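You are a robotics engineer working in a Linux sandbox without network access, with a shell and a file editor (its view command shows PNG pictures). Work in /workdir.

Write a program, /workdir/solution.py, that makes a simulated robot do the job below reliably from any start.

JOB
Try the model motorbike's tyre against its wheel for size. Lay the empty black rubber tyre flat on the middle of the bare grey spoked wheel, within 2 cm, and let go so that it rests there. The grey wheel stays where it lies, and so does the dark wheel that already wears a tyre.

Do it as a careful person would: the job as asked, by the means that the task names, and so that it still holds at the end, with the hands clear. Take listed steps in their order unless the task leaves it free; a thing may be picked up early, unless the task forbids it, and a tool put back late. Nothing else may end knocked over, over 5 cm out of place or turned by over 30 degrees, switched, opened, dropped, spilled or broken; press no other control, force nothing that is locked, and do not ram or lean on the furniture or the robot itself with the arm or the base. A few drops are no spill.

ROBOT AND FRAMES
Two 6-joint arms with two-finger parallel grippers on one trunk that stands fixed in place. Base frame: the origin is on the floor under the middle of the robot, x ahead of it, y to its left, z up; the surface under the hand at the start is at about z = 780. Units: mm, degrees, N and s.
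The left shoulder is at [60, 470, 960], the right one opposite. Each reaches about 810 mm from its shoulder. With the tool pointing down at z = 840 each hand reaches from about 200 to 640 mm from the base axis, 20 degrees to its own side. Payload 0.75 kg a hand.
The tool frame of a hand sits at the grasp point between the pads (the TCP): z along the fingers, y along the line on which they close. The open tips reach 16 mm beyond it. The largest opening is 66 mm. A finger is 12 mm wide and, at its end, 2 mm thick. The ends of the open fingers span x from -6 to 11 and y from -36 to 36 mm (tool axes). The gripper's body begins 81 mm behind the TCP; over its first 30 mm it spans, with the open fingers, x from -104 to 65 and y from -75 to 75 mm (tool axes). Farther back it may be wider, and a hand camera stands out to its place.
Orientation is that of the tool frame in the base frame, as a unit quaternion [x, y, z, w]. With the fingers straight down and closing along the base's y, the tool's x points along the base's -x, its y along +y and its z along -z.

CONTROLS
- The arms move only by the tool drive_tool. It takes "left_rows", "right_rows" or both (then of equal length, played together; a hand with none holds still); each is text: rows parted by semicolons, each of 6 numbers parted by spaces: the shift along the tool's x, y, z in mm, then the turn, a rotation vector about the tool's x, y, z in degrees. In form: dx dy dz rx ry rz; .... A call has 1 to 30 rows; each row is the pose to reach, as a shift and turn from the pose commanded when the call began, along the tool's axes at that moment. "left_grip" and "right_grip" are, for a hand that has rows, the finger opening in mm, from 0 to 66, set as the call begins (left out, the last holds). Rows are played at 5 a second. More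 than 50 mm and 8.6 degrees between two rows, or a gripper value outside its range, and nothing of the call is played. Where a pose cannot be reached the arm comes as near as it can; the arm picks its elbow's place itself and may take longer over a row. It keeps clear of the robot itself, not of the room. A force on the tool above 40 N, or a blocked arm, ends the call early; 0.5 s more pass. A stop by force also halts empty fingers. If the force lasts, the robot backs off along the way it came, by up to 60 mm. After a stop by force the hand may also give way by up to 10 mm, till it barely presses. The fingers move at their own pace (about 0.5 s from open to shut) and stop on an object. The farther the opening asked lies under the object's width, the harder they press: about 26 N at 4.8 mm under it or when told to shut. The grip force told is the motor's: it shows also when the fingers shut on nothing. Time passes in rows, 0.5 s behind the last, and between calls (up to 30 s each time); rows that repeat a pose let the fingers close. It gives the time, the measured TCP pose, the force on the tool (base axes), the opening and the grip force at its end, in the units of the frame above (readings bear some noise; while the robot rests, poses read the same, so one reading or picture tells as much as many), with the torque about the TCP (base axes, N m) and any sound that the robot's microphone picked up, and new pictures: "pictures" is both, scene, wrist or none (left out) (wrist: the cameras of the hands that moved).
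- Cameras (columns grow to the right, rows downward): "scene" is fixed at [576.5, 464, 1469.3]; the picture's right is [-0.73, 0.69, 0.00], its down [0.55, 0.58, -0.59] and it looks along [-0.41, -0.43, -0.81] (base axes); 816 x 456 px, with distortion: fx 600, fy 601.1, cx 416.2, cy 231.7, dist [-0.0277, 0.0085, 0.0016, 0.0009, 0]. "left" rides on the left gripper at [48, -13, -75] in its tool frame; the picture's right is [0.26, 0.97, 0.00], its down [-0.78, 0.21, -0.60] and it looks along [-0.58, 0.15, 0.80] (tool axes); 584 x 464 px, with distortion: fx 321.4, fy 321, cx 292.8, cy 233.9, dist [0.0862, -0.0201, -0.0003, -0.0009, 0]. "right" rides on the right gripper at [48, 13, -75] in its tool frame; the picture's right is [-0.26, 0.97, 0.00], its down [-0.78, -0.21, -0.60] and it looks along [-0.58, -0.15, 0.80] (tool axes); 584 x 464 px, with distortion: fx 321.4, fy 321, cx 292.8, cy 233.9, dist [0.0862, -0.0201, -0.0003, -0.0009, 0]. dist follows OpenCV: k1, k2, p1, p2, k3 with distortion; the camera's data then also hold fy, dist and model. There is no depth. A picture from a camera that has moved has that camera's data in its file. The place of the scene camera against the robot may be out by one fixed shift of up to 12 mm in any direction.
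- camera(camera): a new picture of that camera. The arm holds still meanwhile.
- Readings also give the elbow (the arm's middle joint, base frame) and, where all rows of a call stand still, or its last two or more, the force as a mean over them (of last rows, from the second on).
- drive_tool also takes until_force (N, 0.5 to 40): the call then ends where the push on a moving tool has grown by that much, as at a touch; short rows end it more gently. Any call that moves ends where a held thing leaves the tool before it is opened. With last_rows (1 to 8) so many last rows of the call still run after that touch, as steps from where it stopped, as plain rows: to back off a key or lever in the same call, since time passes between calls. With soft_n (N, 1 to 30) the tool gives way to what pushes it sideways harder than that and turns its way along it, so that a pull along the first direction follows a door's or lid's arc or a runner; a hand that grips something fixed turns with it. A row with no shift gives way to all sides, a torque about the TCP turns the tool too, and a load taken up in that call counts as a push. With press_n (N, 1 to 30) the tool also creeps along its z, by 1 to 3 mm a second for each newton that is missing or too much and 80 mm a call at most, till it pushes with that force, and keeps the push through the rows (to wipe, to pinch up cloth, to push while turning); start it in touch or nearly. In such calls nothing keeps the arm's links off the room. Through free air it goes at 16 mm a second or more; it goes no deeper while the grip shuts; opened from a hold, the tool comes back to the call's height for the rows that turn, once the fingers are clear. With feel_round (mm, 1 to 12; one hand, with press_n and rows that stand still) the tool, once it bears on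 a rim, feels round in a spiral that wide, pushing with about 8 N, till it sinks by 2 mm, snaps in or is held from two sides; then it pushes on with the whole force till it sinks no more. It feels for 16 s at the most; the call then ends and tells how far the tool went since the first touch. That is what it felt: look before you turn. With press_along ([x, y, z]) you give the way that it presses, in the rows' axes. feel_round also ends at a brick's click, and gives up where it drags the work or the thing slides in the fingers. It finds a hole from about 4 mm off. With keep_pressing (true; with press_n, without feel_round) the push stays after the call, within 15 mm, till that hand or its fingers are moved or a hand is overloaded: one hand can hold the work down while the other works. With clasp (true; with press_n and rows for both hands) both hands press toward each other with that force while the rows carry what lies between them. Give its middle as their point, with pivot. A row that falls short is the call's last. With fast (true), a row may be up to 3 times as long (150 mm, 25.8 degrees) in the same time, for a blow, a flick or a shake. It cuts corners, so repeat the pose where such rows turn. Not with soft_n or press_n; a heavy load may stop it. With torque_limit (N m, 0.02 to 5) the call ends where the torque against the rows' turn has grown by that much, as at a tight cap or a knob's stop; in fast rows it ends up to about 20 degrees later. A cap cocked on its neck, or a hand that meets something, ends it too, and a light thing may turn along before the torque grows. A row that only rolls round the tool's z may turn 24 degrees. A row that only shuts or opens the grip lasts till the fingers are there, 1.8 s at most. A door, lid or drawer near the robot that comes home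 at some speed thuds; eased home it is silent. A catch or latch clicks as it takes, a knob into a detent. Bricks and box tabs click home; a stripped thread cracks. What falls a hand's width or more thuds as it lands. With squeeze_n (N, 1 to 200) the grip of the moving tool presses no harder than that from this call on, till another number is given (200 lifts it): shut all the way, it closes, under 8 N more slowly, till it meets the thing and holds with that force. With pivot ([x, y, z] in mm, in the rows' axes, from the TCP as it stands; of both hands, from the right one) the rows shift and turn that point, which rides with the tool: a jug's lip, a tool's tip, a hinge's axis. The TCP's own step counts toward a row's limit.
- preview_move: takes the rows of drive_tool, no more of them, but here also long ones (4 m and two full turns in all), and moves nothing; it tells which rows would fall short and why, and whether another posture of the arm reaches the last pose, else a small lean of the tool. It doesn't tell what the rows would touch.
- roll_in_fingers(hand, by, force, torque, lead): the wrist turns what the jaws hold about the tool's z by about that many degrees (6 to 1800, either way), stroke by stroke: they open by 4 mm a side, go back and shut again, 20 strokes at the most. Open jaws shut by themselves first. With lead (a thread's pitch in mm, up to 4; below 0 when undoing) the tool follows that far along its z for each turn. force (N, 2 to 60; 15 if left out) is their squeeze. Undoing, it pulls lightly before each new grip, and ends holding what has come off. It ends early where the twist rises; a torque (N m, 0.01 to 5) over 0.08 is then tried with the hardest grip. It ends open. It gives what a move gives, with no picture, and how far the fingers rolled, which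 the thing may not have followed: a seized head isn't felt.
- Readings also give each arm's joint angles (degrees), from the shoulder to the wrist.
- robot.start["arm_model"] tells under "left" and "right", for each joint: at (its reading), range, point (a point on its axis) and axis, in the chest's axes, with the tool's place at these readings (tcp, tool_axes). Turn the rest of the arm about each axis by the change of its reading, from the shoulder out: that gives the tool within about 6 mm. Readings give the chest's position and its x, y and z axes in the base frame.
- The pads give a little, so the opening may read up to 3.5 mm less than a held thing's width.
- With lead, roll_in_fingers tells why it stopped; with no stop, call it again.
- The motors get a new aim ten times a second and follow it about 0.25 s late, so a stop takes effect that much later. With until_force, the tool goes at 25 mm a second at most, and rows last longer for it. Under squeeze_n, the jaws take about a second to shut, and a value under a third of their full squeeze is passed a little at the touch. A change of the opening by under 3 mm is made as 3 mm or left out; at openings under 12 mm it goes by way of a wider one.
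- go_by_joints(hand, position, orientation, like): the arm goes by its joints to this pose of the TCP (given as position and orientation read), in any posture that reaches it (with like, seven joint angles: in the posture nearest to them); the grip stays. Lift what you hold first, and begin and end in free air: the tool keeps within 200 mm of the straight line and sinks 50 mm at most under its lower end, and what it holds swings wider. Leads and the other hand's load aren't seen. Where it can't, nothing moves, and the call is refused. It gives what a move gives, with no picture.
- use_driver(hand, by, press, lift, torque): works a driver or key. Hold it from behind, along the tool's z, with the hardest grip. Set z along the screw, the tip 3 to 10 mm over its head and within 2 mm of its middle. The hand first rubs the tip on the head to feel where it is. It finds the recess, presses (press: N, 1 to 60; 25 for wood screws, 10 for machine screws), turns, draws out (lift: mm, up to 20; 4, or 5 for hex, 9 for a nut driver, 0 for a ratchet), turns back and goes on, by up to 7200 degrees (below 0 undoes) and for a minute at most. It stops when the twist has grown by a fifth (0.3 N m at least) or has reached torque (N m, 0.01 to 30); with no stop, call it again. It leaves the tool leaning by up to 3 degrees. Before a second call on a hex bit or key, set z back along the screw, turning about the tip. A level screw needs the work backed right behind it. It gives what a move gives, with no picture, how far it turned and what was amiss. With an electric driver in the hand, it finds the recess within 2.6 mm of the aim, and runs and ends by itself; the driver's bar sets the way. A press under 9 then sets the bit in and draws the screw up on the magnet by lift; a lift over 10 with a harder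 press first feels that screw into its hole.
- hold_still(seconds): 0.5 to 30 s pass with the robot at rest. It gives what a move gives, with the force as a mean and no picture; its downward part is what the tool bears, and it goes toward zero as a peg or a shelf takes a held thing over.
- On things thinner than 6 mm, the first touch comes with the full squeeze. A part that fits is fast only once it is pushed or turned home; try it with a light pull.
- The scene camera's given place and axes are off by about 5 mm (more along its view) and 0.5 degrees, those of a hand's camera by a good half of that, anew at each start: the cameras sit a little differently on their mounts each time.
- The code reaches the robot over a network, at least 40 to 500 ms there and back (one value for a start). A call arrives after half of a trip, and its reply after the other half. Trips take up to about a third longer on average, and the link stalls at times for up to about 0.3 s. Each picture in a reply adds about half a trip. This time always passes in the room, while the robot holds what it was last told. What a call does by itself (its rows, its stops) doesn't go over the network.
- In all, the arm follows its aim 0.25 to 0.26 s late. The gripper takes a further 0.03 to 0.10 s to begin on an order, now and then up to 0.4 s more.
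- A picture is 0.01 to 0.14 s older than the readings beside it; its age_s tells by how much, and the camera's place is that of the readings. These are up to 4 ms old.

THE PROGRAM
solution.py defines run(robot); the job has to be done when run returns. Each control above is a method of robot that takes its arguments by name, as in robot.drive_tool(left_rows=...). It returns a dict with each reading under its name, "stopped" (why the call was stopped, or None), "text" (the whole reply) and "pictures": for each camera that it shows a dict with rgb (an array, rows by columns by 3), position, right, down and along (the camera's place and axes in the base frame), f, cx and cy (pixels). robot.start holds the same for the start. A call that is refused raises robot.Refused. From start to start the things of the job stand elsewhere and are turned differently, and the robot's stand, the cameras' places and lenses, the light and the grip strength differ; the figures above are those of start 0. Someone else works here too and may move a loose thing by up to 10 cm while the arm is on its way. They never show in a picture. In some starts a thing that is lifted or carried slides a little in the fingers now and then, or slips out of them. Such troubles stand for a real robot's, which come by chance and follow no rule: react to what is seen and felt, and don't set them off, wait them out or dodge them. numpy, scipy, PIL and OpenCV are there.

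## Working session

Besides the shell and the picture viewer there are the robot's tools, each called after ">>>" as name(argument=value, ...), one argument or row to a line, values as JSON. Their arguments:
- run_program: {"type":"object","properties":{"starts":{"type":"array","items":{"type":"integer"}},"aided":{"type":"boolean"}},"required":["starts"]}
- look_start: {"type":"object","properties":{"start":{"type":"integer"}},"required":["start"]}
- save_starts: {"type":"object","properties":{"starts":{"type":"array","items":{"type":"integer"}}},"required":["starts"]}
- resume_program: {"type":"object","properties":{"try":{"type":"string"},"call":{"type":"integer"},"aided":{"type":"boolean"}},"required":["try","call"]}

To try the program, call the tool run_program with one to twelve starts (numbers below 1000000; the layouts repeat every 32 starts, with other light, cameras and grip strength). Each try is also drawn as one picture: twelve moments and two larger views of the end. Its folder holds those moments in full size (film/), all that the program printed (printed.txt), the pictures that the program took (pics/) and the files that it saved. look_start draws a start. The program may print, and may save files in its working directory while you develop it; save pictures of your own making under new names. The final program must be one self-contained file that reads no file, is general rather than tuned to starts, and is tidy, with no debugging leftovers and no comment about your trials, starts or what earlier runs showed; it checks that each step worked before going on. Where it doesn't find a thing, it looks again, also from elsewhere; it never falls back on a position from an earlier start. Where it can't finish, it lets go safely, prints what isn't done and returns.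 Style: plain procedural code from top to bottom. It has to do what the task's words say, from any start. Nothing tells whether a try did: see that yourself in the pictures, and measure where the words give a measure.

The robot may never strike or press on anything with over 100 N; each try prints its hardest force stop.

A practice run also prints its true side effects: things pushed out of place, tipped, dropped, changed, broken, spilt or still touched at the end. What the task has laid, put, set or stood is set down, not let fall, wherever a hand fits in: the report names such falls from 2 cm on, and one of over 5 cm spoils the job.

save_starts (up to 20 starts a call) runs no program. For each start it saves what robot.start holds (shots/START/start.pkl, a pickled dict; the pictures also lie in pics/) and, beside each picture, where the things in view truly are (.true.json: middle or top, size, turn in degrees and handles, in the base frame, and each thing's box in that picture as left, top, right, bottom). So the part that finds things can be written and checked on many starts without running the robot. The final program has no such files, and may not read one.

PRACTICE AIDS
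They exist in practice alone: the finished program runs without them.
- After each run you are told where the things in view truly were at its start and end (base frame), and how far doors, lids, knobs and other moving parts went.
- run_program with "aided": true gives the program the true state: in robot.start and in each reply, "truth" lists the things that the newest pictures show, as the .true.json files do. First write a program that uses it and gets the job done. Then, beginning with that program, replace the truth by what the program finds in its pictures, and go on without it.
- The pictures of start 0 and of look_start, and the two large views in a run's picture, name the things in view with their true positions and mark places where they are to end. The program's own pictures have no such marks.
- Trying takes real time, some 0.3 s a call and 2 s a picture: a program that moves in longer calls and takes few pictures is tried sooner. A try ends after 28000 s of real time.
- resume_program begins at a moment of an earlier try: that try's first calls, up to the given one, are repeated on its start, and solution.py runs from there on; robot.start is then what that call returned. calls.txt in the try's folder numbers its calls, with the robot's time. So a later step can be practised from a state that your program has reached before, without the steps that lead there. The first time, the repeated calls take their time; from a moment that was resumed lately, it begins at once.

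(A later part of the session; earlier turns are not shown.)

View /workdir/pics/sheet0.png

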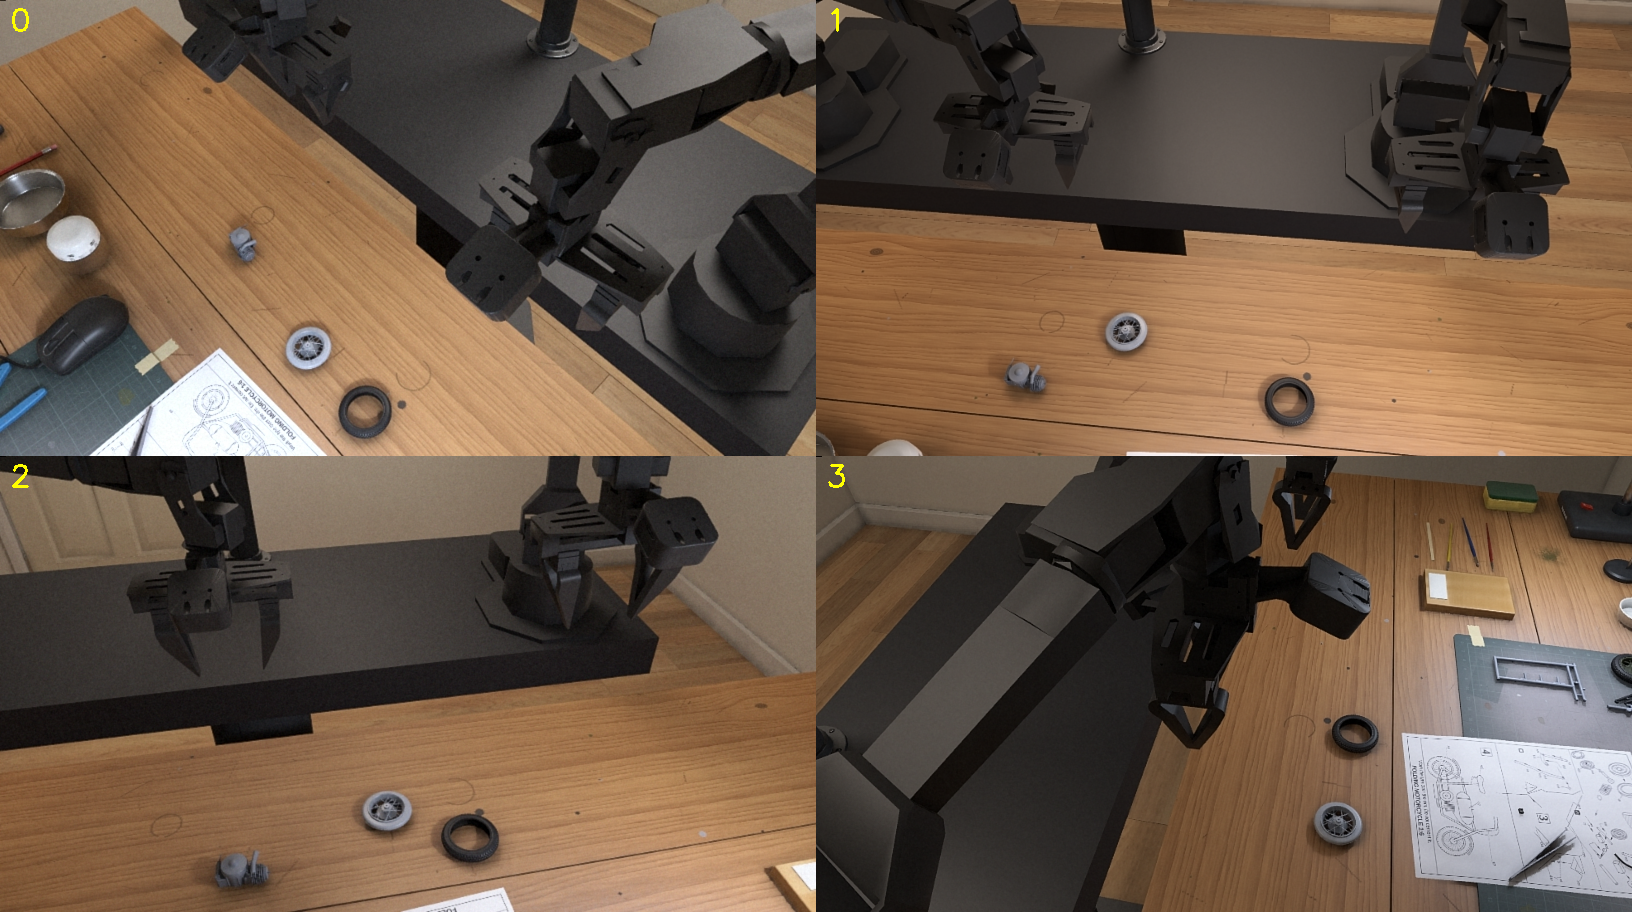

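View /workdir/pics/sheet1.png

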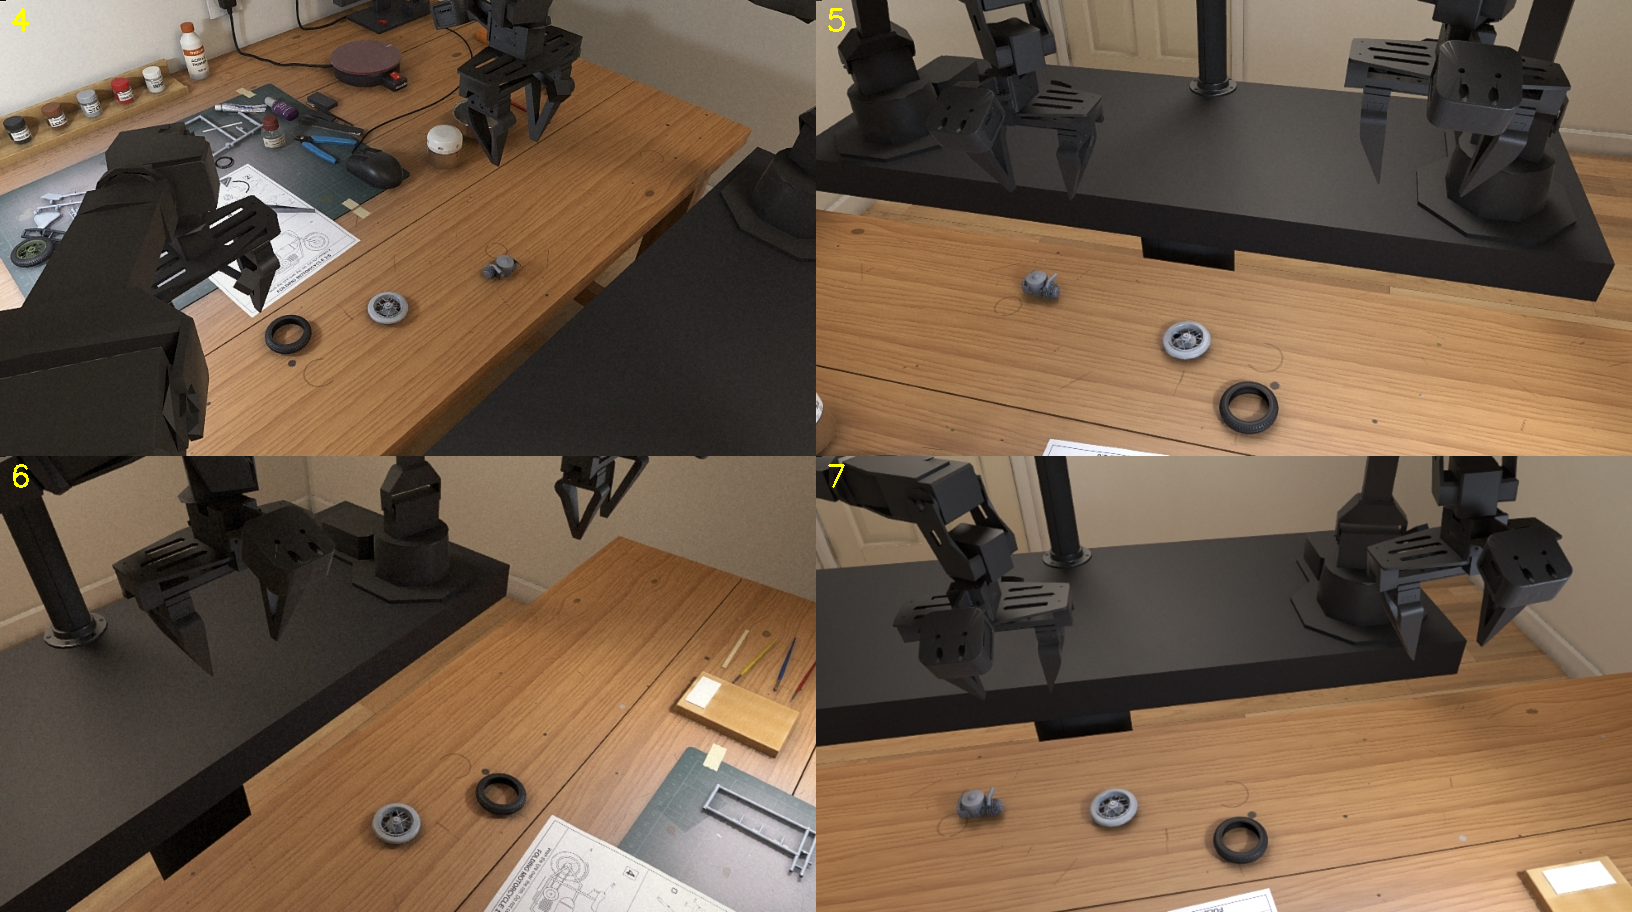

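View /workdir/pics/sheet2.png

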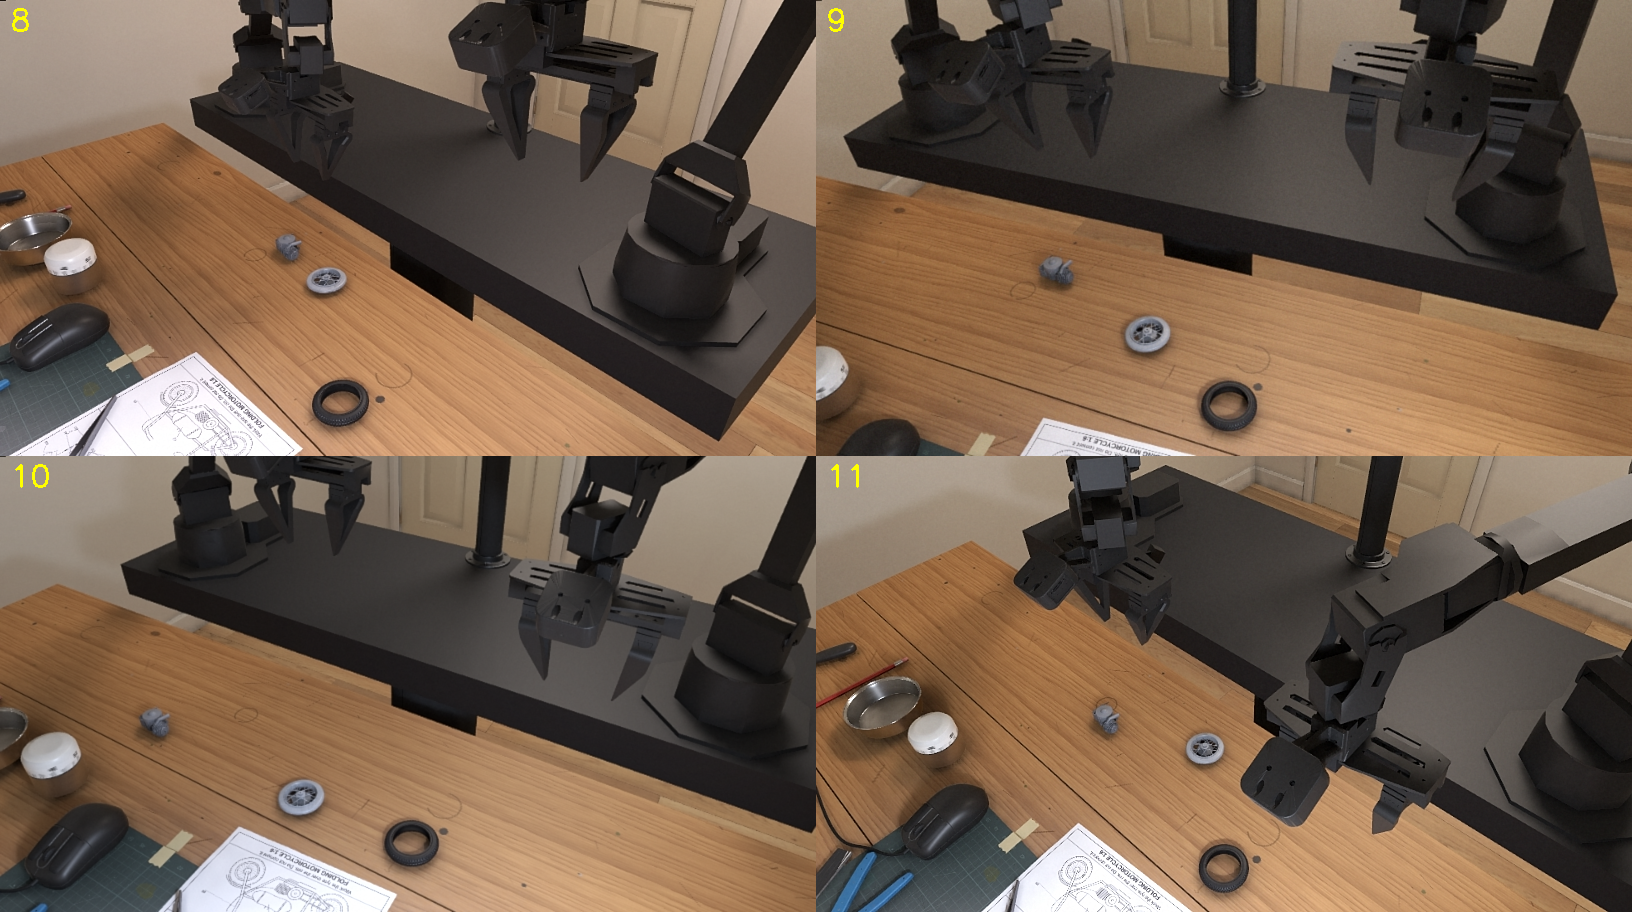

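View /workdir/pics/sheet3.png

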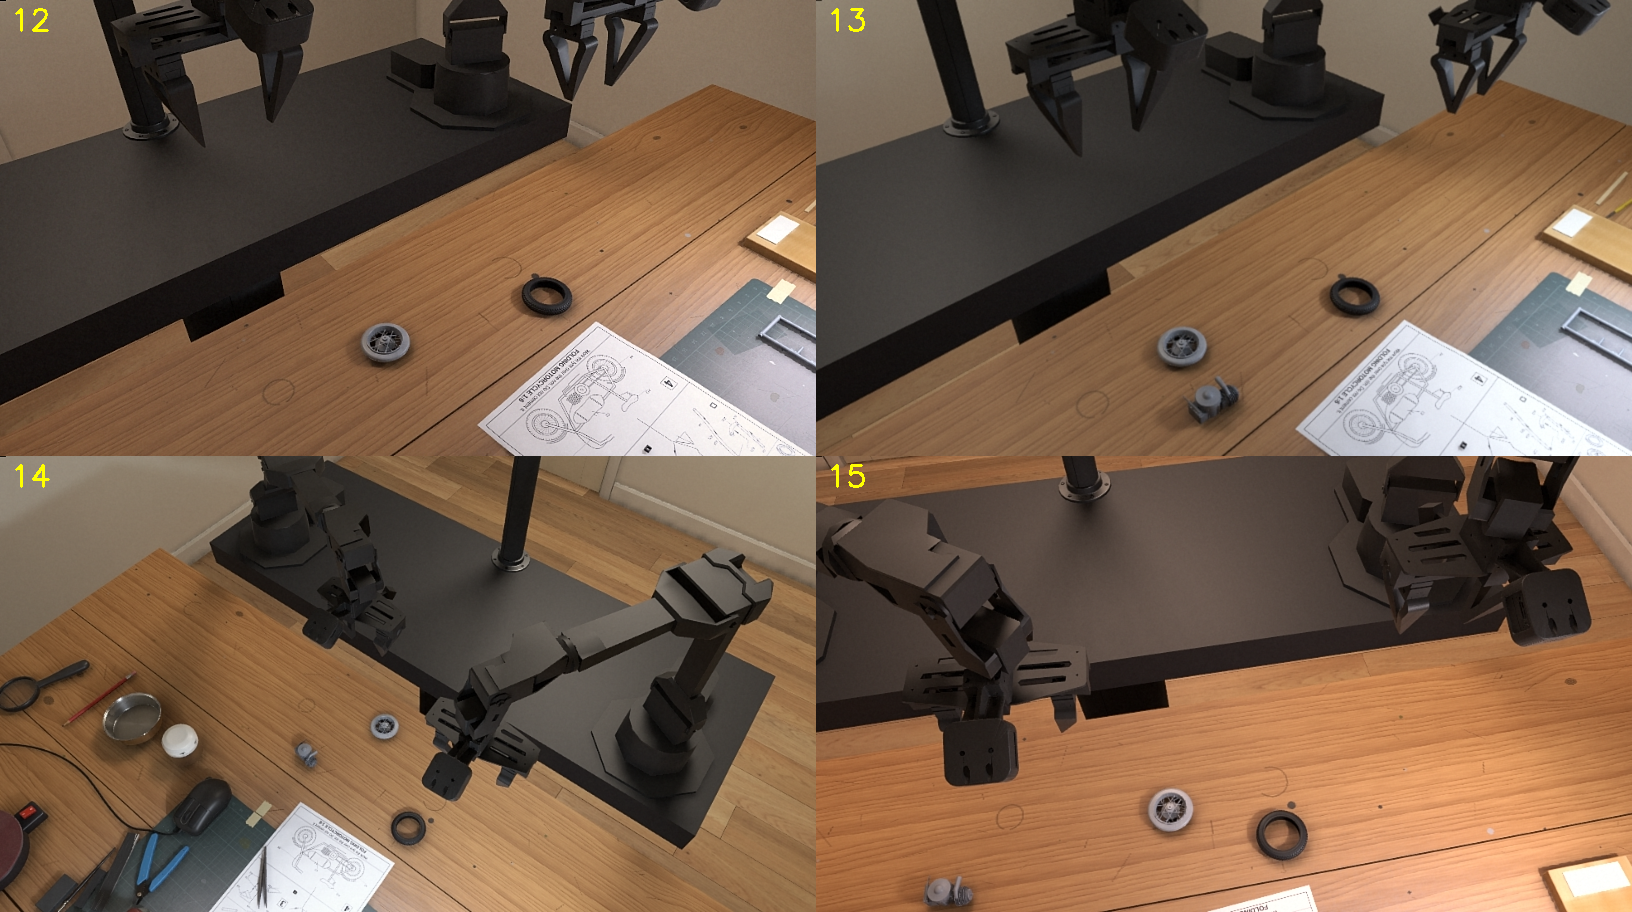

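View /workdir/pics/sheet4.png

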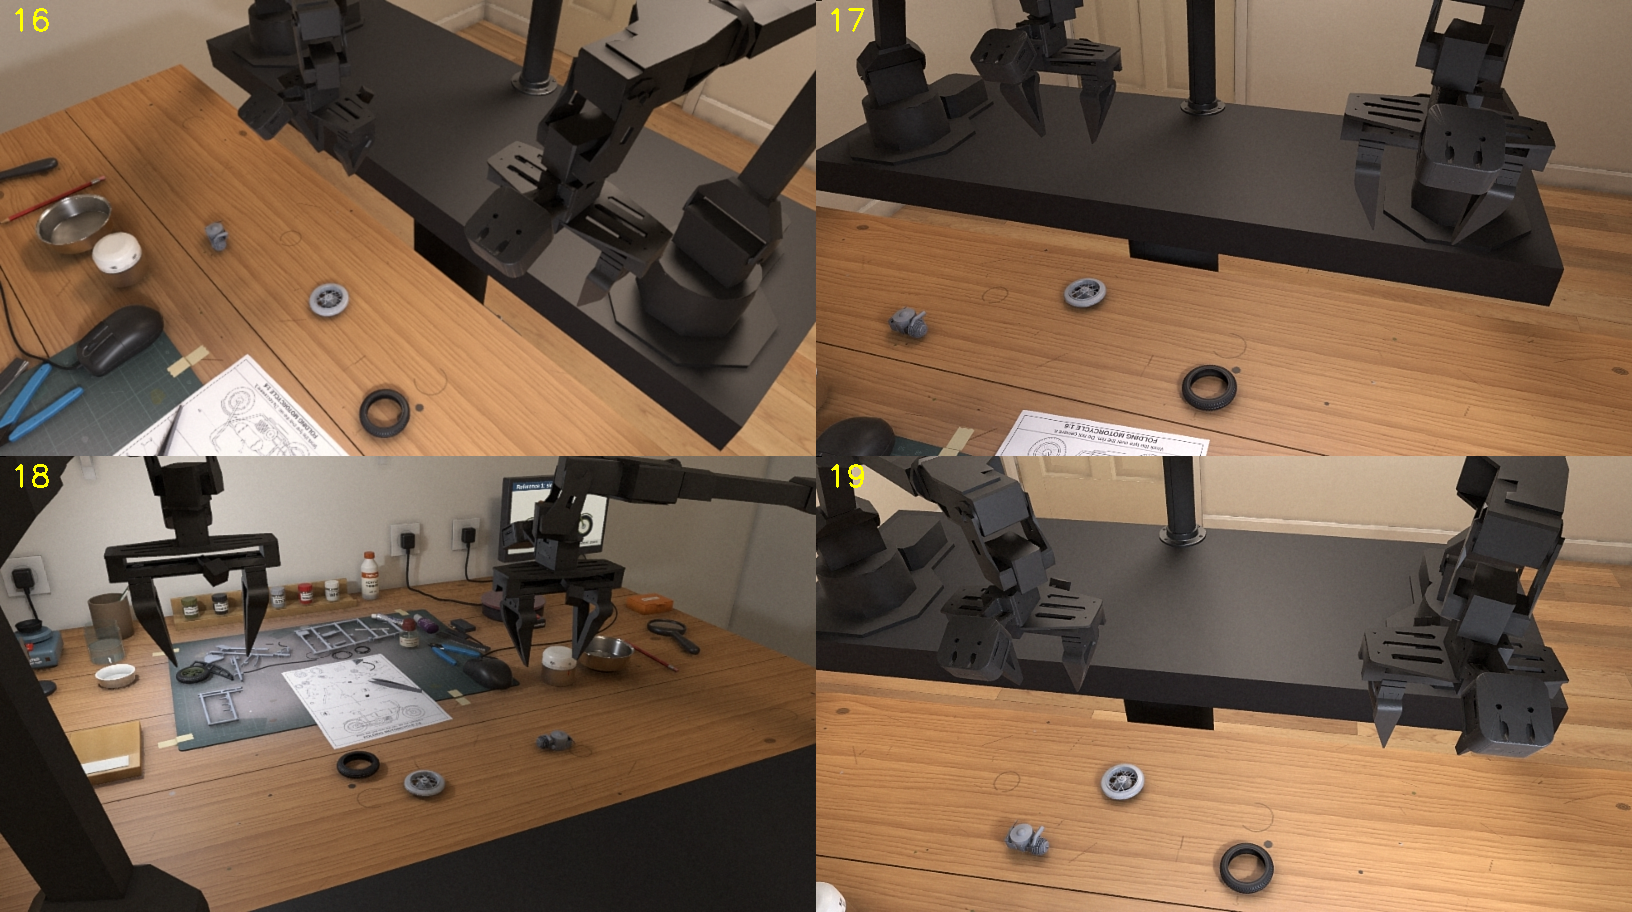

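```bash
cd /workdir; python3 - <<'E'
import json,pickle,numpy as np
for s in range(20):
    d=pickle.load(open(f'shots/{s}/start.pkl','rb'))
    T={}
    for c in ['scene','left','right']:
        for t in json.load(open(f'shots/{s}/pics/000_{c}.true.json'))['things']:
            T.setdefault(t['name'],t)
    ty=T.get('black rubber tyre');w=T.get('grey spoked wheel');e=T.get('grey model engine')
    c=np.array(ty['corners'])
    print(s,'tyre',ty['centre'],ty['top_z'],round(np.linalg.norm(c[0]-c[2]),1),'wheel',w['centre'],w['size'],w['foot_top_z'],'eng',e and e['centre'],'cam',d['pictures']['scene']['position'],d['pictures']['scene']['f'],d['pictures']['scene']['rgb'].shape[:2],'L',d['left_position'],'R',d['right_position'])
    print('    ',[ (k,v['centre']) for k,v in T.items() if 'size' in v and k not in('grey spoked wheel','grey model engine','kitchen timer','black computer mouse')])
E
```

```text
0 tyre [440.0, 250.0, 787.0] 793.0 62.3 wheel [438.0, 141.0, 787.0] [56.0, 56.0, 15.0] [780.0, 795.0] eng [404.0, -42.0, 793.0] cam [ 576.5  464.  1469.3] 600.0 (456, 816) L [302.1, 357.7, 1024.5] R [289.4, -11.3, 999.0]
     [('steel tweezers', [654.0, 112.0, 788.0])]
1 tyre [440.0, 300.0, 787.0] 793.0 62.8 wheel [364.0, 80.0, 787.0] [56.0, 56.0, 15.0] [780.0, 795.0] eng [438.0, -31.0, 793.0] cam [ 732.9  263.7 1512.7] 600.0 (456, 816) L [339.6, 435.6, 1026.9] R [289.6, -5.1, 1001.8]
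     [('wooden display base', [610.0, 640.0, 789.0]), ('narrow sprue', [698.0, 457.0, 787.0]), ('steel parts dish', [595.0, -255.0, 801.0]), ('steel tweezers', [654.0, 162.0, 788.0])]
2 tyre [440.0, 250.0, 787.0] 793.0 62.8 wheel [386.0, 168.0, 787.0] [56.0, 56.0, 15.0] [780.0, 795.0] eng [438.0, 14.0, 793.0] cam [ 845.3  116.  1307.4] 600.0 (456, 816) L [365.4, 389.6, 1008.0] R [288.4, 16.8, 943.4]
     [('wooden display base', [610.0, 590.0, 789.0]), ('steel tweezers', [654.0, 112.0, 788.0]), ('narrow sprue', [698.0, 407.0, 787.0]), ('tiny black bracket', [642.0, 168.0, 785.0])]
3 tyre [440.0, 200.0, 787.0] 793.0 62.3 wheel [427.0, 59.0, 787.0] [56.0, 56.0, 15.0] [780.0, 795.0] eng [402.0, -92.0, 793.0] cam [ 381.  -336.9 1413. ] 600.0 (456, 816) L [344.5, 238.0, 1069.3] R [289.5, -7.1, 1044.3]
     [('tiny black bracket', [642.0, 118.0, 785.0]), ('steel tweezers', [654.0, 62.0, 788.0])]
4 tyre [440.0, 200.0, 787.0] 793.0 62.3 wheel [381.0, 74.0, 787.0] [56.0, 56.0, 15.0] [780.0, 795.0] eng [317.0, -92.0, 793.0] cam [ -32.4  415.3 1438.2] 600.0 (456, 816) L [365.8, 298.0, 971.7] R [287.6, -38.7, 1063.5]
     [('wooden display base', [610.0, 540.0, 789.0]), ('narrow sprue', [698.0, 357.0, 787.0]), ('steel tweezers', [654.0, 62.0, 788.0])]
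5 tyre [440.0, 200.0, 787.0] 793.0 62.3 wheel [366.0, 111.0, 787.0] [56.0, 56.0, 15.0] [780.0, 795.0] eng [318.0, -92.0, 793.0] cam [ 817.3  269.1 1327.3] 600.0 (456, 816) L [376.5, 331.9, 1051.2] R [350.6, -47.5, 973.9]
     [('steel tweezers', [654.0, 62.0, 788.0]), ('wooden display base', [610.0, 540.0, 789.0]), ('narrow sprue', [698.0, 357.0, 787.0]), ('steel parts dish', [595.0, -355.0, 801.0]), ('blue sprue nippers', [759.0, -81.0, 787.0])]
6 tyre [440.0, 200.0, 787.0] 793.0 62.8 wheel [373.0, 83.0, 787.0] [56.0, 56.0, 15.0] [780.0, 795.0] eng [387.0, -92.0, 793.0] cam [ 662.7 -218.5 1364.4] 600.0 (456, 816) L [398.7, 401.6, 1065.5] R [289.5, -16.2, 1059.7]
     [('wooden display base', [610.0, 540.0, 789.0]), ('narrow sprue', [698.0, 357.0, 787.0]), ('wooden stirrer', [557.0, 705.0, 781.0])]
7 tyre [440.0, 200.0, 787.0] 793.0 62.3 wheel [368.0, 61.0, 787.0] [56.0, 56.0, 15.0] [780.0, 795.0] eng [336.0, -92.0, 793.0] cam [ 860.2  111.4 1347.3] 600.0 (456, 816) L [435.0, 390.0, 1034.4] R [352.6, -20.2, 966.0]
     [('wooden display base', [610.0, 540.0, 789.0]), ('steel tweezers', [654.0, 62.0, 788.0]), ('narrow sprue', [698.0, 357.0, 787.0]), ('wooden stirrer', [557.0, 705.0, 781.0]), ('yellow paint brush', [592.0, 690.0, 782.0])]
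8 tyre [440.0, 300.0, 787.0] 793.0 62.3 wheel [320.0, 109.0, 787.0] [56.0, 56.0, 15.0] [780.0, 795.0] eng [311.0, 8.0, 793.0] cam [ 685.3  685.3 1285.6] 600.0 (456, 816) L [270.2, 413.1, 1065.8] R [285.7, 46.0, 943.8]
     [('steel tweezers', [654.0, 162.0, 788.0]), ('tiny black bracket', [642.0, 218.0, 785.0])]
9 tyre [440.0, 200.0, 787.0] 793.0 62.3 wheel [376.0, 71.0, 787.0] [56.0, 56.0, 15.0] [780.0, 795.0] eng [312.0, -92.0, 793.0] cam [ 802.6  335.9 1355.1] 600.0 (456, 816) L [377.0, 338.7, 1076.1] R [354.0, -25.5, 1027.1]
     [('steel tweezers', [654.0, 62.0, 788.0]), ('tiny black bracket', [642.0, 118.0, 785.0]), ('wooden display base', [610.0, 540.0, 789.0]), ('narrow sprue', [698.0, 357.0, 787.0])]
10 tyre [440.0, 200.0, 787.0] 793.0 62.8 wheel [448.0, 49.0, 787.0] [56.0, 56.0, 15.0] [780.0, 795.0] eng [438.0, -211.0, 793.0] cam [ 823.1  422.3 1336.3] 600.0 (456, 816) L [339.0, 326.8, 999.9] R [287.6, -33.0, 1047.7]
     [('wooden display base', [610.0, 540.0, 789.0]), ('narrow sprue', [698.0, 357.0, 787.0])]
11 tyre [440.0, 200.0, 787.0] 793.0 62.3 wheel [320.0, 56.0, 787.0] [56.0, 56.0, 15.0] [780.0, 795.0] eng [375.0, -92.0, 793.0] cam [ 671.6  414.8 1424.8] 554.5 (456, 816) L [391.1, 308.1, 991.2] R [351.8, -35.4, 993.9]
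     [('steel tweezers', [654.0, 62.0, 788.0]), ('wooden display base', [610.0, 540.0, 789.0]), ('narrow sprue', [698.0, 357.0, 787.0]), ('steel parts dish', [595.0, -355.0, 801.0]), ('blue sprue nippers', [759.0, -81.0, 787.0])]
12 tyre [440.0, 250.0, 787.0] 793.0 62.3 wheel [376.0, 50.0, 787.0] [56.0, 56.0, 15.0] [780.0, 795.0] eng [438.0, -147.0, 793.0] cam [ 756.  -203.7 1310.2] 600.0 (456, 816) L [404.5, 323.4, 1038.1] R [287.8, -34.3, 1061.5]
     [('tiny black bracket', [642.0, 168.0, 785.0]), ('narrow sprue', [698.0, 407.0, 787.0]), ('steel tweezers', [654.0, 112.0, 788.0]), ('wooden display base', [610.0, 590.0, 789.0])]
13 tyre [440.0, 200.0, 787.0] 793.0 62.8 wheel [361.0, -11.0, 787.0] [56.0, 56.0, 15.0] [780.0, 795.0] eng [438.0, -31.0, 793.0] cam [ 730.5 -275.7 1314.3] 600.0 (456, 816) L [435.0, 380.3, 1003.4] R [289.0, -25.0, 1040.0]
     [('wooden display base', [610.0, 540.0, 789.0]), ('narrow sprue', [698.0, 357.0, 787.0]), ('tiny black bracket', [642.0, 118.0, 785.0]), ('wooden stirrer', [557.0, 705.0, 781.0]), ('yellow paint brush', [592.0, 691.0, 782.0]), ('steel tweezers', [654.0, 62.0, 788.0])]
14 tyre [440.0, 200.0, 787.0] 793.0 62.8 wheel [302.0, 34.0, 787.0] [56.0, 56.0, 15.0] [780.0, 795.0] eng [438.0, -40.0, 793.0] cam [ 761.1  463.  1796.3] 600.0 (456, 816) L [387.2, 285.3, 1029.9] R [289.5, -7.7, 1003.7]
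     [('narrow sprue', [698.0, 357.0, 787.0]), ('wooden display base', [610.0, 540.0, 789.0]), ('steel tweezers', [654.0, 62.0, 788.0])]
15 tyre [440.0, 200.0, 787.0] 793.0 62.3 wheel [384.0, 72.0, 787.0] [56.0, 56.0, 15.0] [780.0, 795.0] eng [438.0, -188.0, 793.0] cam [ 687.8   93.4 1484.8] 600.0 (456, 816) L [357.5, 352.5, 1054.0] R [350.7, -45.5, 973.1]
     [('steel tweezers', [654.0, 62.0, 788.0]), ('wooden display base', [610.0, 540.0, 789.0]), ('steel parts dish', [595.0, -355.0, 801.0]), ('narrow sprue', [698.0, 357.0, 787.0]), ('blue sprue nippers', [759.0, -81.0, 787.0])]
16 tyre [440.0, 300.0, 787.0] 793.0 62.8 wheel [386.0, 117.0, 787.0] [56.0, 56.0, 15.0] [780.0, 795.0] eng [438.0, -97.0, 793.0] cam [ 627.9  565.  1437.6] 569.9 (456, 816) L [314.5, 404.2, 1036.2] R [287.0, 34.8, 943.5]
     [('steel tweezers', [654.0, 162.0, 788.0]), ('steel parts dish', [595.0, -255.0, 801.0])]
17 tyre [440.0, 200.0, 787.0] 793.0 62.3 wheel [327.0, -6.0, 787.0] [56.0, 56.0, 15.0] [780.0, 795.0] eng [438.0, -188.0, 793.0] cam [ 876.   330.5 1311.9] 600.0 (456, 816) L [425.8, 383.1, 1029.2] R [288.8, -21.8, 1007.2]
     [('wooden display base', [610.0, 540.0, 789.0]), ('narrow sprue', [698.0, 357.0, 787.0]), ('tiny black bracket', [642.0, 118.0, 785.0]), ('wooden stirrer', [557.0, 705.0, 781.0]), ('steel tweezers', [654.0, 62.0, 788.0])]
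18 tyre [440.0, 200.0, 787.0] 793.0 62.8 wheel [361.0, 130.0, 787.0] [56.0, 56.0, 15.0] [780.0, 795.0] eng [376.0, -92.0, 793.0] cam [-257.8  405.1 1281.7] 600.0 (456, 816) L [322.2, 379.2, 1047.4] R [289.9, -4.1, 997.1]
     [('wooden display base', [610.0, 540.0, 789.0]), ('steel tweezers', [654.0, 62.0, 788.0]), ('tiny black bracket', [642.0, 118.0, 785.0])]
19 tyre [440.0, 200.0, 787.0] 793.0 62.3 wheel [340.0, 27.0, 787.0] [56.0, 56.0, 15.0] [780.0, 795.0] eng [438.0, -58.0, 793.0] cam [ 799.1  236.1 1412.4] 600.0 (456, 816) L [426.4, 358.2, 1012.1] R [351.9, -29.8, 972.3]
     [('wooden display base', [610.0, 540.0, 789.0]), ('narrow sprue', [698.0, 357.0, 787.0]), ('steel tweezers', [654.0, 62.0, 788.0]), ('steel parts dish', [595.0, -355.0, 801.0]), ('blue sprue nippers', [759.0, -81.0, 787.0])]
```

```bash
cd /workdir; python3 - <<'E'
import cv2, numpy as np, json
rows=[]
for name in ['black rubber tyre','grey spoked wheel']:
  for g in range(2):
    ims=[]
    for s in [[0,1,2,5,15],[8,12,14,18,19]][g]:
        im=cv2.imread(f'shots/{s}/pics/000_scene.png')
        t=[t for t in json.load(open(f'shots/{s}/pics/000_scene.true.json'))['things'] if t['name']==name][0]
        b=t['box'];c=((b[0]+b[2])/2,(b[1]+b[3])/2)
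        ims.append(cv2.resize(cv2.getRectSubPix(im,(72,72),c),None,fx=4,fy=4,interpolation=cv2.INTER_CUBIC))
    rows.append(np.hstack(ims))
cv2.imwrite('pics/zoom.png',np.vstack(rows))
E
cat > solution.py <<'E'
import pickle, numpy as np
from scipy.spatial.transform import Rotation as Rot
LOG=[]
DOWN=Rot.from_quat([0,1,0,0])
def pose(r,h='left'):
    return np.array(r[h+'_position'],float),Rot.from_quat(r[h+'_orientation'])
def rec(tag,r):
    LOG.append((tag,r)); p,R=pose(r)
    print(tag,'t',r['clock'],'p',p,'rv',np.round((R*DOWN.inv()).as_rotvec(degrees=True),1),'F',r['left_contact_force'],'gap',r['left_finger_gap'],r['left_gripper_force'],'stop',r['stopped'])
    return r
def go(robot,r,tag,target,R1,step=30,hold=1,**kw):
    p,R=pose(r)
    d=R.inv().apply(np.array(target)-p); w=(R.inv()*R1).as_rotvec(degrees=True)
    n=int(max(1,np.ceil(np.linalg.norm(d)/step),np.ceil(np.linalg.norm(w)/7)))
    rows=[np.r_[d,w]*min(1,(i+1)/n) for i in range(n+hold)]
    print('   aim',np.round(target,1))
    return rec(tag,robot.drive_tool(left_rows='; '.join(' '.join('%.2f'%v for v in x) for x in rows),**kw))
def run(robot):
    r=robot.start
    print(r['truth'] if not isinstance(r['truth'],dict) else r['truth'].keys())
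    T={t['name']:t for t in (r['truth'] if isinstance(r['truth'],list) else r['truth']['things'])}
    ty=np.array(T['black rubber tyre']['centre']);wh=np.array(T['grey spoked wheel']['centre'])
    rec('start',r)
    try:
        for z in (930,880,850,825):
            r=go(robot,r,'tyre%d'%z,[ty[0],ty[1],z],DOWN,pictures='both')
        r=go(robot,r,'g30',[ty[0],ty[1]+26,825],DOWN,pictures='both',left_grip=30)
        r=go(robot,r,'g30b',[ty[0],ty[1]+26,825],DOWN,pictures='wrist')
        r=go(robot,r,'g10',[ty[0],ty[1]+26,840],DOWN,pictures='wrist',left_grip=10)
        r=go(robot,r,'g0',[ty[0],ty[1]+26,860],DOWN,pictures='wrist',left_grip=0)
        print(r['text'])
        for z in (900,860,835):
            r=go(robot,r,'wheel%d'%z,[wh[0],wh[1]+26,z],DOWN,pictures='both',left_grip=10)
        r=go(robot,r,'free',[380,330,830],DOWN,pictures='none',left_grip=10)
        r=go(robot,r,'touch',[380,330,770],DOWN,step=4,pictures='both',until_force=4)
        print(r['text'])
        r=go(robot,r,'up',[380,330,850],DOWN,pictures='none')
    finally:
        pickle.dump(LOG,open('log.pkl','wb'))
E
```

```text
(no output)
```

View /workdir/pics/zoom.png

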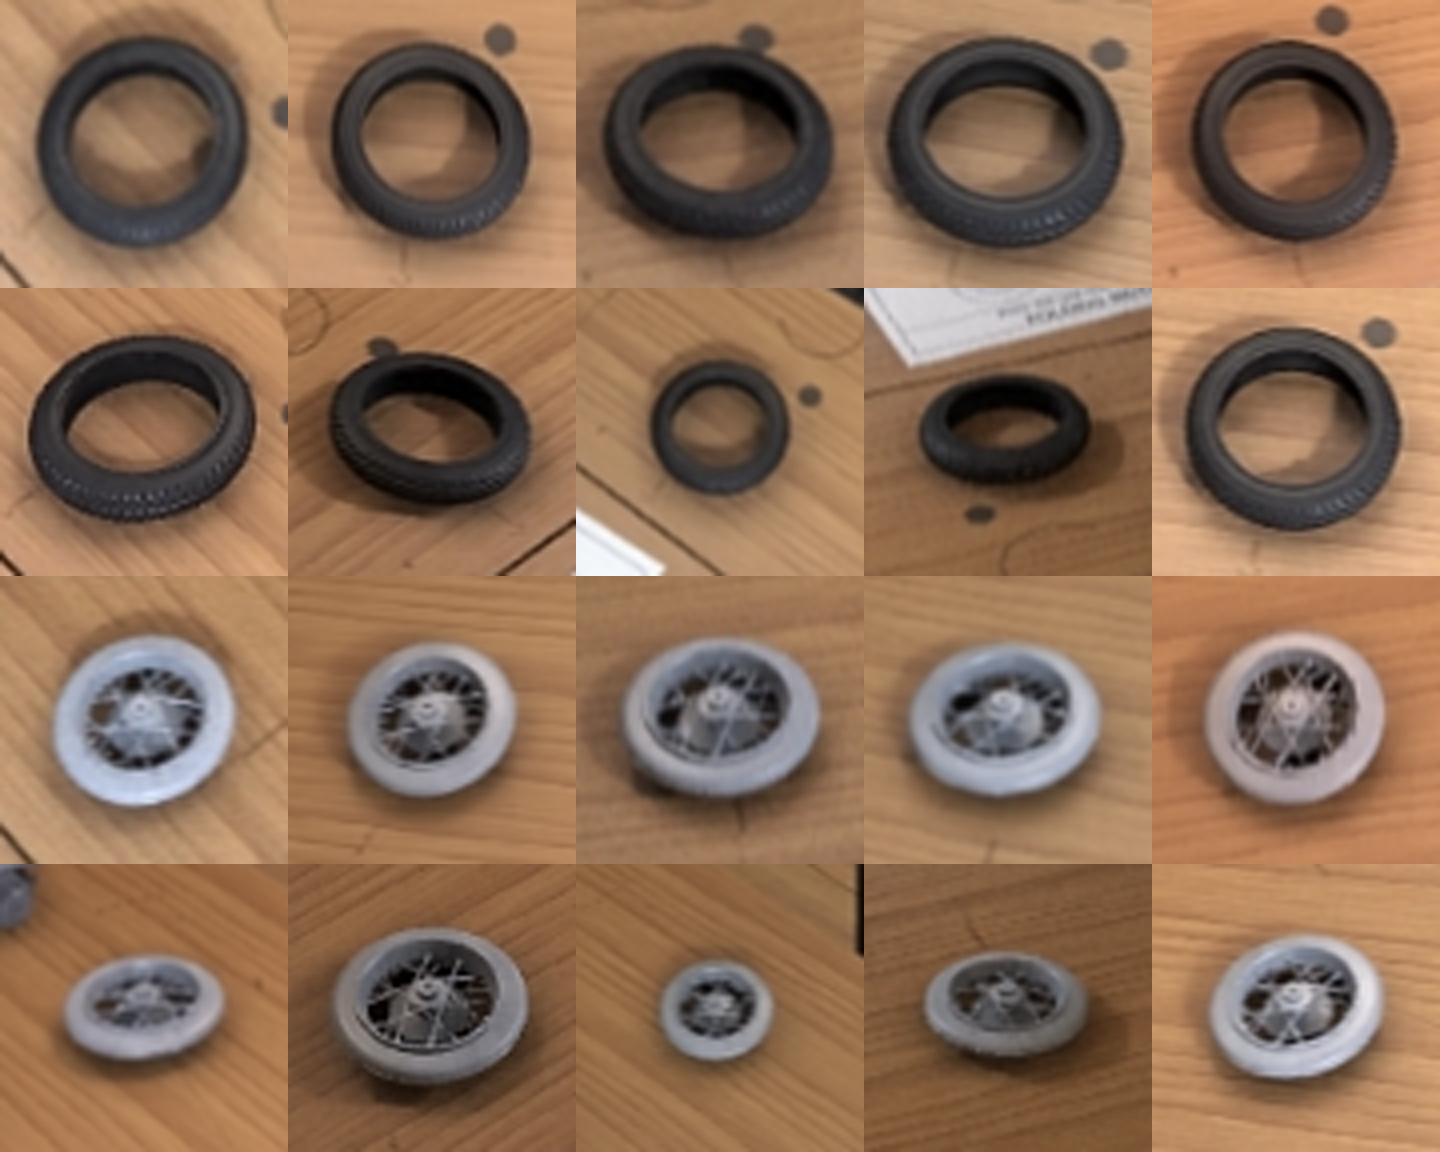

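>>> run_program(
  starts=[0],
  aided=true,
)

```text
start 0: the program ran to its end; ended at 21 s after 14 calls; force stops 0; side effects: none; picture: runs/002_start0/film.png
truly, at the start (base frame, mm): black rubber tyre middle [440.0, 250.0, 787.0]; grey spoked wheel middle [438.0, 141.0, 787.0], turned -16.0 degrees; grey model engine middle [404.0, -42.0, 793.0], turned -90.0 degrees; timer dial middle [575.0, -185.0, 828.0], turned to 0.0 degrees (shut 0.0, open 355.0); kitchen timer middle [575.0, -185.0, 797.0], turned -90.0 degrees; black computer mouse middle [630.0, -69.0, 801.0], turned -87.0 degrees; left mouse button middle [653.0, -50.0, 810.0], turned to -0.0 degrees (shut 0.0, open 2.0); right mouse button middle [656.0, -85.0, 810.0], turned to -0.0 degrees (shut 0.0, open 2.0); scroll wheel middle [662.0, -68.0, 802.0], turned to 0.0 degrees (shut 0.0, open 360.0); steel tweezers middle [654.0, 112.0, 788.0], turned 43.0 degrees; tweezer leg middle [652.0, 102.0, 788.0], turned to -0.0 degrees (shut 0.0, open 6.0)
truly, at the end (base frame, mm): black rubber tyre middle [440.0, 250.0, 787.0]; grey spoked wheel middle [438.0, 141.0, 787.0], turned -16.0 degrees; grey model engine middle [404.0, -42.0, 793.0], turned -90.0 degrees; instruction sheet middle [657.0, 175.0, 783.0], its own corners [[502.0, 268.0, 780.0], [517.0, 61.0, 780.0], [811.0, 82.0, 783.0], [797.0, 289.0, 784.0]], 100% lying open; narrow sprue middle [698.0, 407.0, 787.0], turned -90.0 degrees; steel tweezers middle [654.0, 112.0, 788.0], turned 43.0 degrees; tweezer leg middle [652.0, 102.0, 788.0], turned to -0.0 degrees (shut 0.0, open 6.0); timer dial middle [575.0, -185.0, 828.0], turned to 0.0 degrees (shut 0.0, open 355.0); kitchen timer middle [575.0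, -185.0, 797.0], turned -90.0 degrees; black computer mouse middle [630.0, -69.0, 801.0], turned -87.0 degrees; left mouse button middle [653.0, -50.0, 810.0], turned to -0.0 degrees (shut 0.0, open 2.0); right mouse button middle [656.0, -85.0, 810.0], turned to -0.0 degrees (shut 0.0, open 2.0); scroll wheel middle [662.0, -68.0, 802.0], turned to 0.0 degrees (shut 0.0, open 360.0); curved black tubing middle [761.0, 121.0, 784.0]
truly, parts that move: timer dial turns from 0 (shut) to 355 (open) degrees: 0 at the start, 0 to 0 on the way, 0 at the end; left mouse button turns from 0 (shut) to 2 (open) degrees: -0 at the start, -0 to -0 on the way, -0 at the end; right mouse button turns from 0 (shut) to 2 (open) degrees: -0 at the start, -0 to -0 on the way, -0 at the end; scroll wheel turns from 0 (shut) to 360 (open) degrees: 0 at the start, 0 to 0 on the way, 0 at the end; tweezer leg turns from 0 (shut) to 6 (open) degrees: -0 at the start, -0 to -0 on the way, -0 at the end
 0.001, -0.001]
left_contact_force: [-2.6, 1.0, -9.6]
left_moment: [-0.06, -0.36, -0.01]
left_finger_gap: 0.0
left_gripper_force: 20.0
left_joint angles: [27.0, 22.5, 0.0, 98.6, 0.0, 59.1, 27.1]
left_elbow: [211.0, 393.1, 1213.9]
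right_position: [289.4, -11.3, 998.0]
right_orientation: [0.0, 1.0, -0.007, -0.003]
right_contact_force: [1.6, 3.8, 1.8]
right_moment: [-0.16, 0.06, -0.01]
right_finger_gap: 66.0
right_gripper_force: 0.1
right_joint angles: [63.4, 33.9, 0.0, 51.8, 0.0, 95.2, 63.4]
right_elbow: [157.0, -276.2, 1176.1]
left joints allow a turn about the tool's z of: [200.0, -140.0]
chest position: [-0.1, 0.0, 960.0]
chest axes: [[1.0, 0.0, 0.0], [0.0, 1.0, 0.0], [0.0, 0.0, 1.0]]
   aim [438. 167. 900.]
wheel900 t 13.2 p [440.9 167.3 916.7] rv [-1.1 -1.5  0.1] F [-16.0, 12.4, -2.6] gap 9.9 0.2 stop None
   aim [438. 167. 860.]
wheel860 t 14.7 p [442.  164.6 865. ] rv [-0.1 -0.7 -0.1] F [4.0, -2.1, 5.8] gap 9.9 0.1 stop None
   aim [438. 167. 835.]
wheel835 t 16.1 p [437.1 166.6 834.6] rv [ 0.   0.  -0.1] F [3.8, -3.5, 6.1] gap 9.9 0.1 stop None
   aim [380 330 830]
free t 18.3 p [377.2 330.3 820.2] rv [0.6 1.6 0.1] F [12.5, -6.6, -4.8] gap 9.9 0.1 stop None
   aim [380 330 770]
touch t 19.7 p [380.1 330.  819.3] rv [0.1 0.5 0.1] F [3.6, -1.5, -2.1] gap 9.9 0.1 stop stopped in row 4 (left hand): the force on the tool changed by as much as was asked; the commanded pose now lies on the row's line, as far along as the tool got
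clock: 19.7
left_position: [380.1, 330.0, 819.3]
left_orientation: [-0.001, 1.0, 0.001, -0.004]
left_contact_force: [3.6, -1.5, -2.1]
left_moment: [-0.19, -0.26, 0.04]
left_finger_gap: 9.9
left_gripper_force: 0.1
left_joint angles: [23.6, 16.0, 0.0, 119.2, 0.0, 45.4, 23.7]
left_elbow: [188.1, 413.9, 1232.1]
right_position: [289.5, -11.1, 997.6]
right_orientation: [0.0, 1.0, -0.007, -0.003]
right_contact_force: [7.5, 15.8, 7.2]
right_moment: [-0.36, 0.17, 0.02]
right_finger_gap: 66.0
right_gripper_force: 0.0
right_joint angles: [63.4, 33.9, 0.0, 52.0, 0.0, 95.0, 63.4]
right_elbow: [157.0, -276.2, 1176.1]
left joints allow a turn about the tool's z of: [200.0, -150.0]
chest position: [-0.1, 0.0, 960.0]
chest axes: [[1.0, 0.0, 0.0], [0.0, 1.0, 0.0], [0.0, 0.0, 1.0]]
stopped in row 4 (left hand): the force on the tool changed by as much as was asked; the commanded pose now lies on the row's line, as far along as the tool got
   aim [380 330 850]
up t 21.1 p [373.7 333.4 842.4] rv [0.6 1.1 0.1] F [-0.8, 0.8, -9.8] gap 9.9 0.1 stop None
```

```bash
cd /workdir; ls -R runs/002_start0 | head -70; grep -E '^(   aim|start|tyre|g[0-9]|wheel|free|touch|up)' runs/002_start0/printed.txt; cat runs/002_start0/calls.txt | cut -c1-200
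python3 - <<'E'
import pickle,cv2,numpy as np
L=pickle.load(open('/workdir/runs/002_start0/log.pkl','rb'))
ims=[]
for tag,r in L[1:]:
    if 'left' in r['pictures']:
        im=r['pictures']['left']['rgb'][:,:,::-1].copy(); cv2.putText(im,tag,(10,30),0,1,(0,255,255),2); ims.append(im)
print(len(ims))
while len(ims)%3: ims.append(ims[0]*0)
cv2.imwrite('/workdir/pics/w.png',np.vstack([np.hstack(ims[i:i+3]) for i in range(0,len(ims),3)]))
E
```

```text
runs/002_start0:
calls.txt
film
film.png
log.pkl
pics
printed.txt
solution.py

runs/002_start0/film:
00_0s.png
01_2s.png
02_4s.png
03_5s.png
04_6s.png
05_8s.png
06_8s.png
07_13s.png
08_15s.png
09_16s.png
10_20s.png
11_21s.png

runs/002_start0/pics:
000_left.json
000_left.png
000_right.json
000_right.png
000_scene.json
000_scene.png
001_left.json
001_left.png
001_scene.json
001_scene.png
002_left.json
002_left.png
002_scene.json
002_scene.png
003_left.json
003_left.png
003_scene.json
003_scene.png
004_left.json
004_left.png
004_scene.json
004_scene.png
005_left.json
005_left.png
005_scene.json
005_scene.png
006_left.json
006_left.png
007_left.json
007_left.png
008_left.json
008_left.png
009_left.json
009_left.png
009_scene.json
009_scene.png
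010_left.json
010_left.png
010_scene.json
010_scene.png
011_left.json
011_left.png
011_scene.json
011_scene.png
013_left.json
013_left.png
start t 0.0 p [ 302.1  357.7 1024.5] rv [ 0.3  0.6 -0.1] F [-0.2, -0.8, 0.0] gap 66.0 0.1 stop None
   aim [440. 250. 930.]
tyre930 t 2.2 p [437.3 252.6 929.9] rv [ 0.2  0.3 -0.1] F [-14.7, 8.4, -1.2] gap 66.0 0.1 stop None
   aim [440. 250. 880.]
tyre880 t 3.8 p [445.9 246.6 885.4] rv [-0.3 -0.5 -0.1] F [3.1, -0.8, 6.3] gap 66.0 0.1 stop None
   aim [440. 250. 850.]
tyre850 t 5.2 p [439.7 249.7 849.7] rv [-0.1 -0.2  0.3] F [4.3, -1.7, 5.8] gap 66.0 0.0 stop None
   aim [440. 250. 825.]
tyre825 t 6.4 p [440.1 249.4 824.3] rv [ 0.   0.  -0.1] F [3.9, -1.7, 5.5] gap 66.0 0.1 stop None
   aim [440. 276. 825.]
g30 t 8.1 p [435.2 277.6 810.5] rv [ 0.8  1.6 -0.1] F [14.6, -7.2, -5.8] gap 30.1 0.1 stop None
   aim [440. 276. 825.]
g30b t 9.2 p [438.2 276.5 823.1] rv [ 0.2  0.5 -0.1] F [6.9, -4.2, -7.1] gap 30.1 0.0 stop None
   aim [440. 276. 840.]
g10 t 10.4 p [437.7 277.5 838. ] rv [ 0.1 -0.1  0.1] F [-0.4, -0.2, -8.8] gap 9.9 0.1 stop None
   aim [440. 276. 860.]
g0 t 11.5 p [439.4 276.6 859.3] rv [0.1 0.1 0.1] F [-2.6, 1.0, -9.6] gap 0.0 20.0 stop None
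   aim [438. 167. 900.]
wheel900 t 13.2 p [440.9 167.3 916.7] rv [-1.1 -1.5  0.1] F [-16.0, 12.4, -2.6] gap 9.9 0.2 stop None
   aim [438. 167. 860.]
wheel860 t 14.7 p [442.  164.6 865. ] rv [-0.1 -0.7 -0.1] F [4.0, -2.1, 5.8] gap 9.9 0.1 stop None
   aim [438. 167. 835.]
wheel835 t 16.1 p [437.1 166.6 834.6] rv [ 0.   0.  -0.1] F [3.8, -3.5, 6.1] gap 9.9 0.1 stop None
   aim [380 330 830]
free t 18.3 p [377.2 330.3 820.2] rv [0.6 1.6 0.1] F [12.5, -6.6, -4.8] gap 9.9 0.1 stop None
   aim [380 330 770]
touch t 19.7 p [380.1 330.  819.3] rv [0.1 0.5 0.1] F [3.6, -1.5, -2.1] gap 9.9 0.1 stop stopped in row 4 (left hand): the force on the tool changed by as much as was asked; the commanded pose now lies on the row's line, as far along as the tool got
   aim [380 330 850]
up t 21.1 p [373.7 333.4 842.4] rv [0.6 1.1 0.1] F [-0.8, 0.8, -9.8] gap 9.9 0.1 stop None
1 2.2 s drive_tool
2 3.8 s drive_tool
3 5.2 s drive_tool
4 6.4 s drive_tool
5 8.1 s drive_tool
6 9.2 s drive_tool
7 10.4 s drive_tool
8 11.5 s drive_tool
9 13.2 s drive_tool
10 14.7 s drive_tool
11 16.1 s drive_tool
12 18.3 s drive_tool
13 19.7 s drive_tool
14 21.1 s drive_tool
12
```

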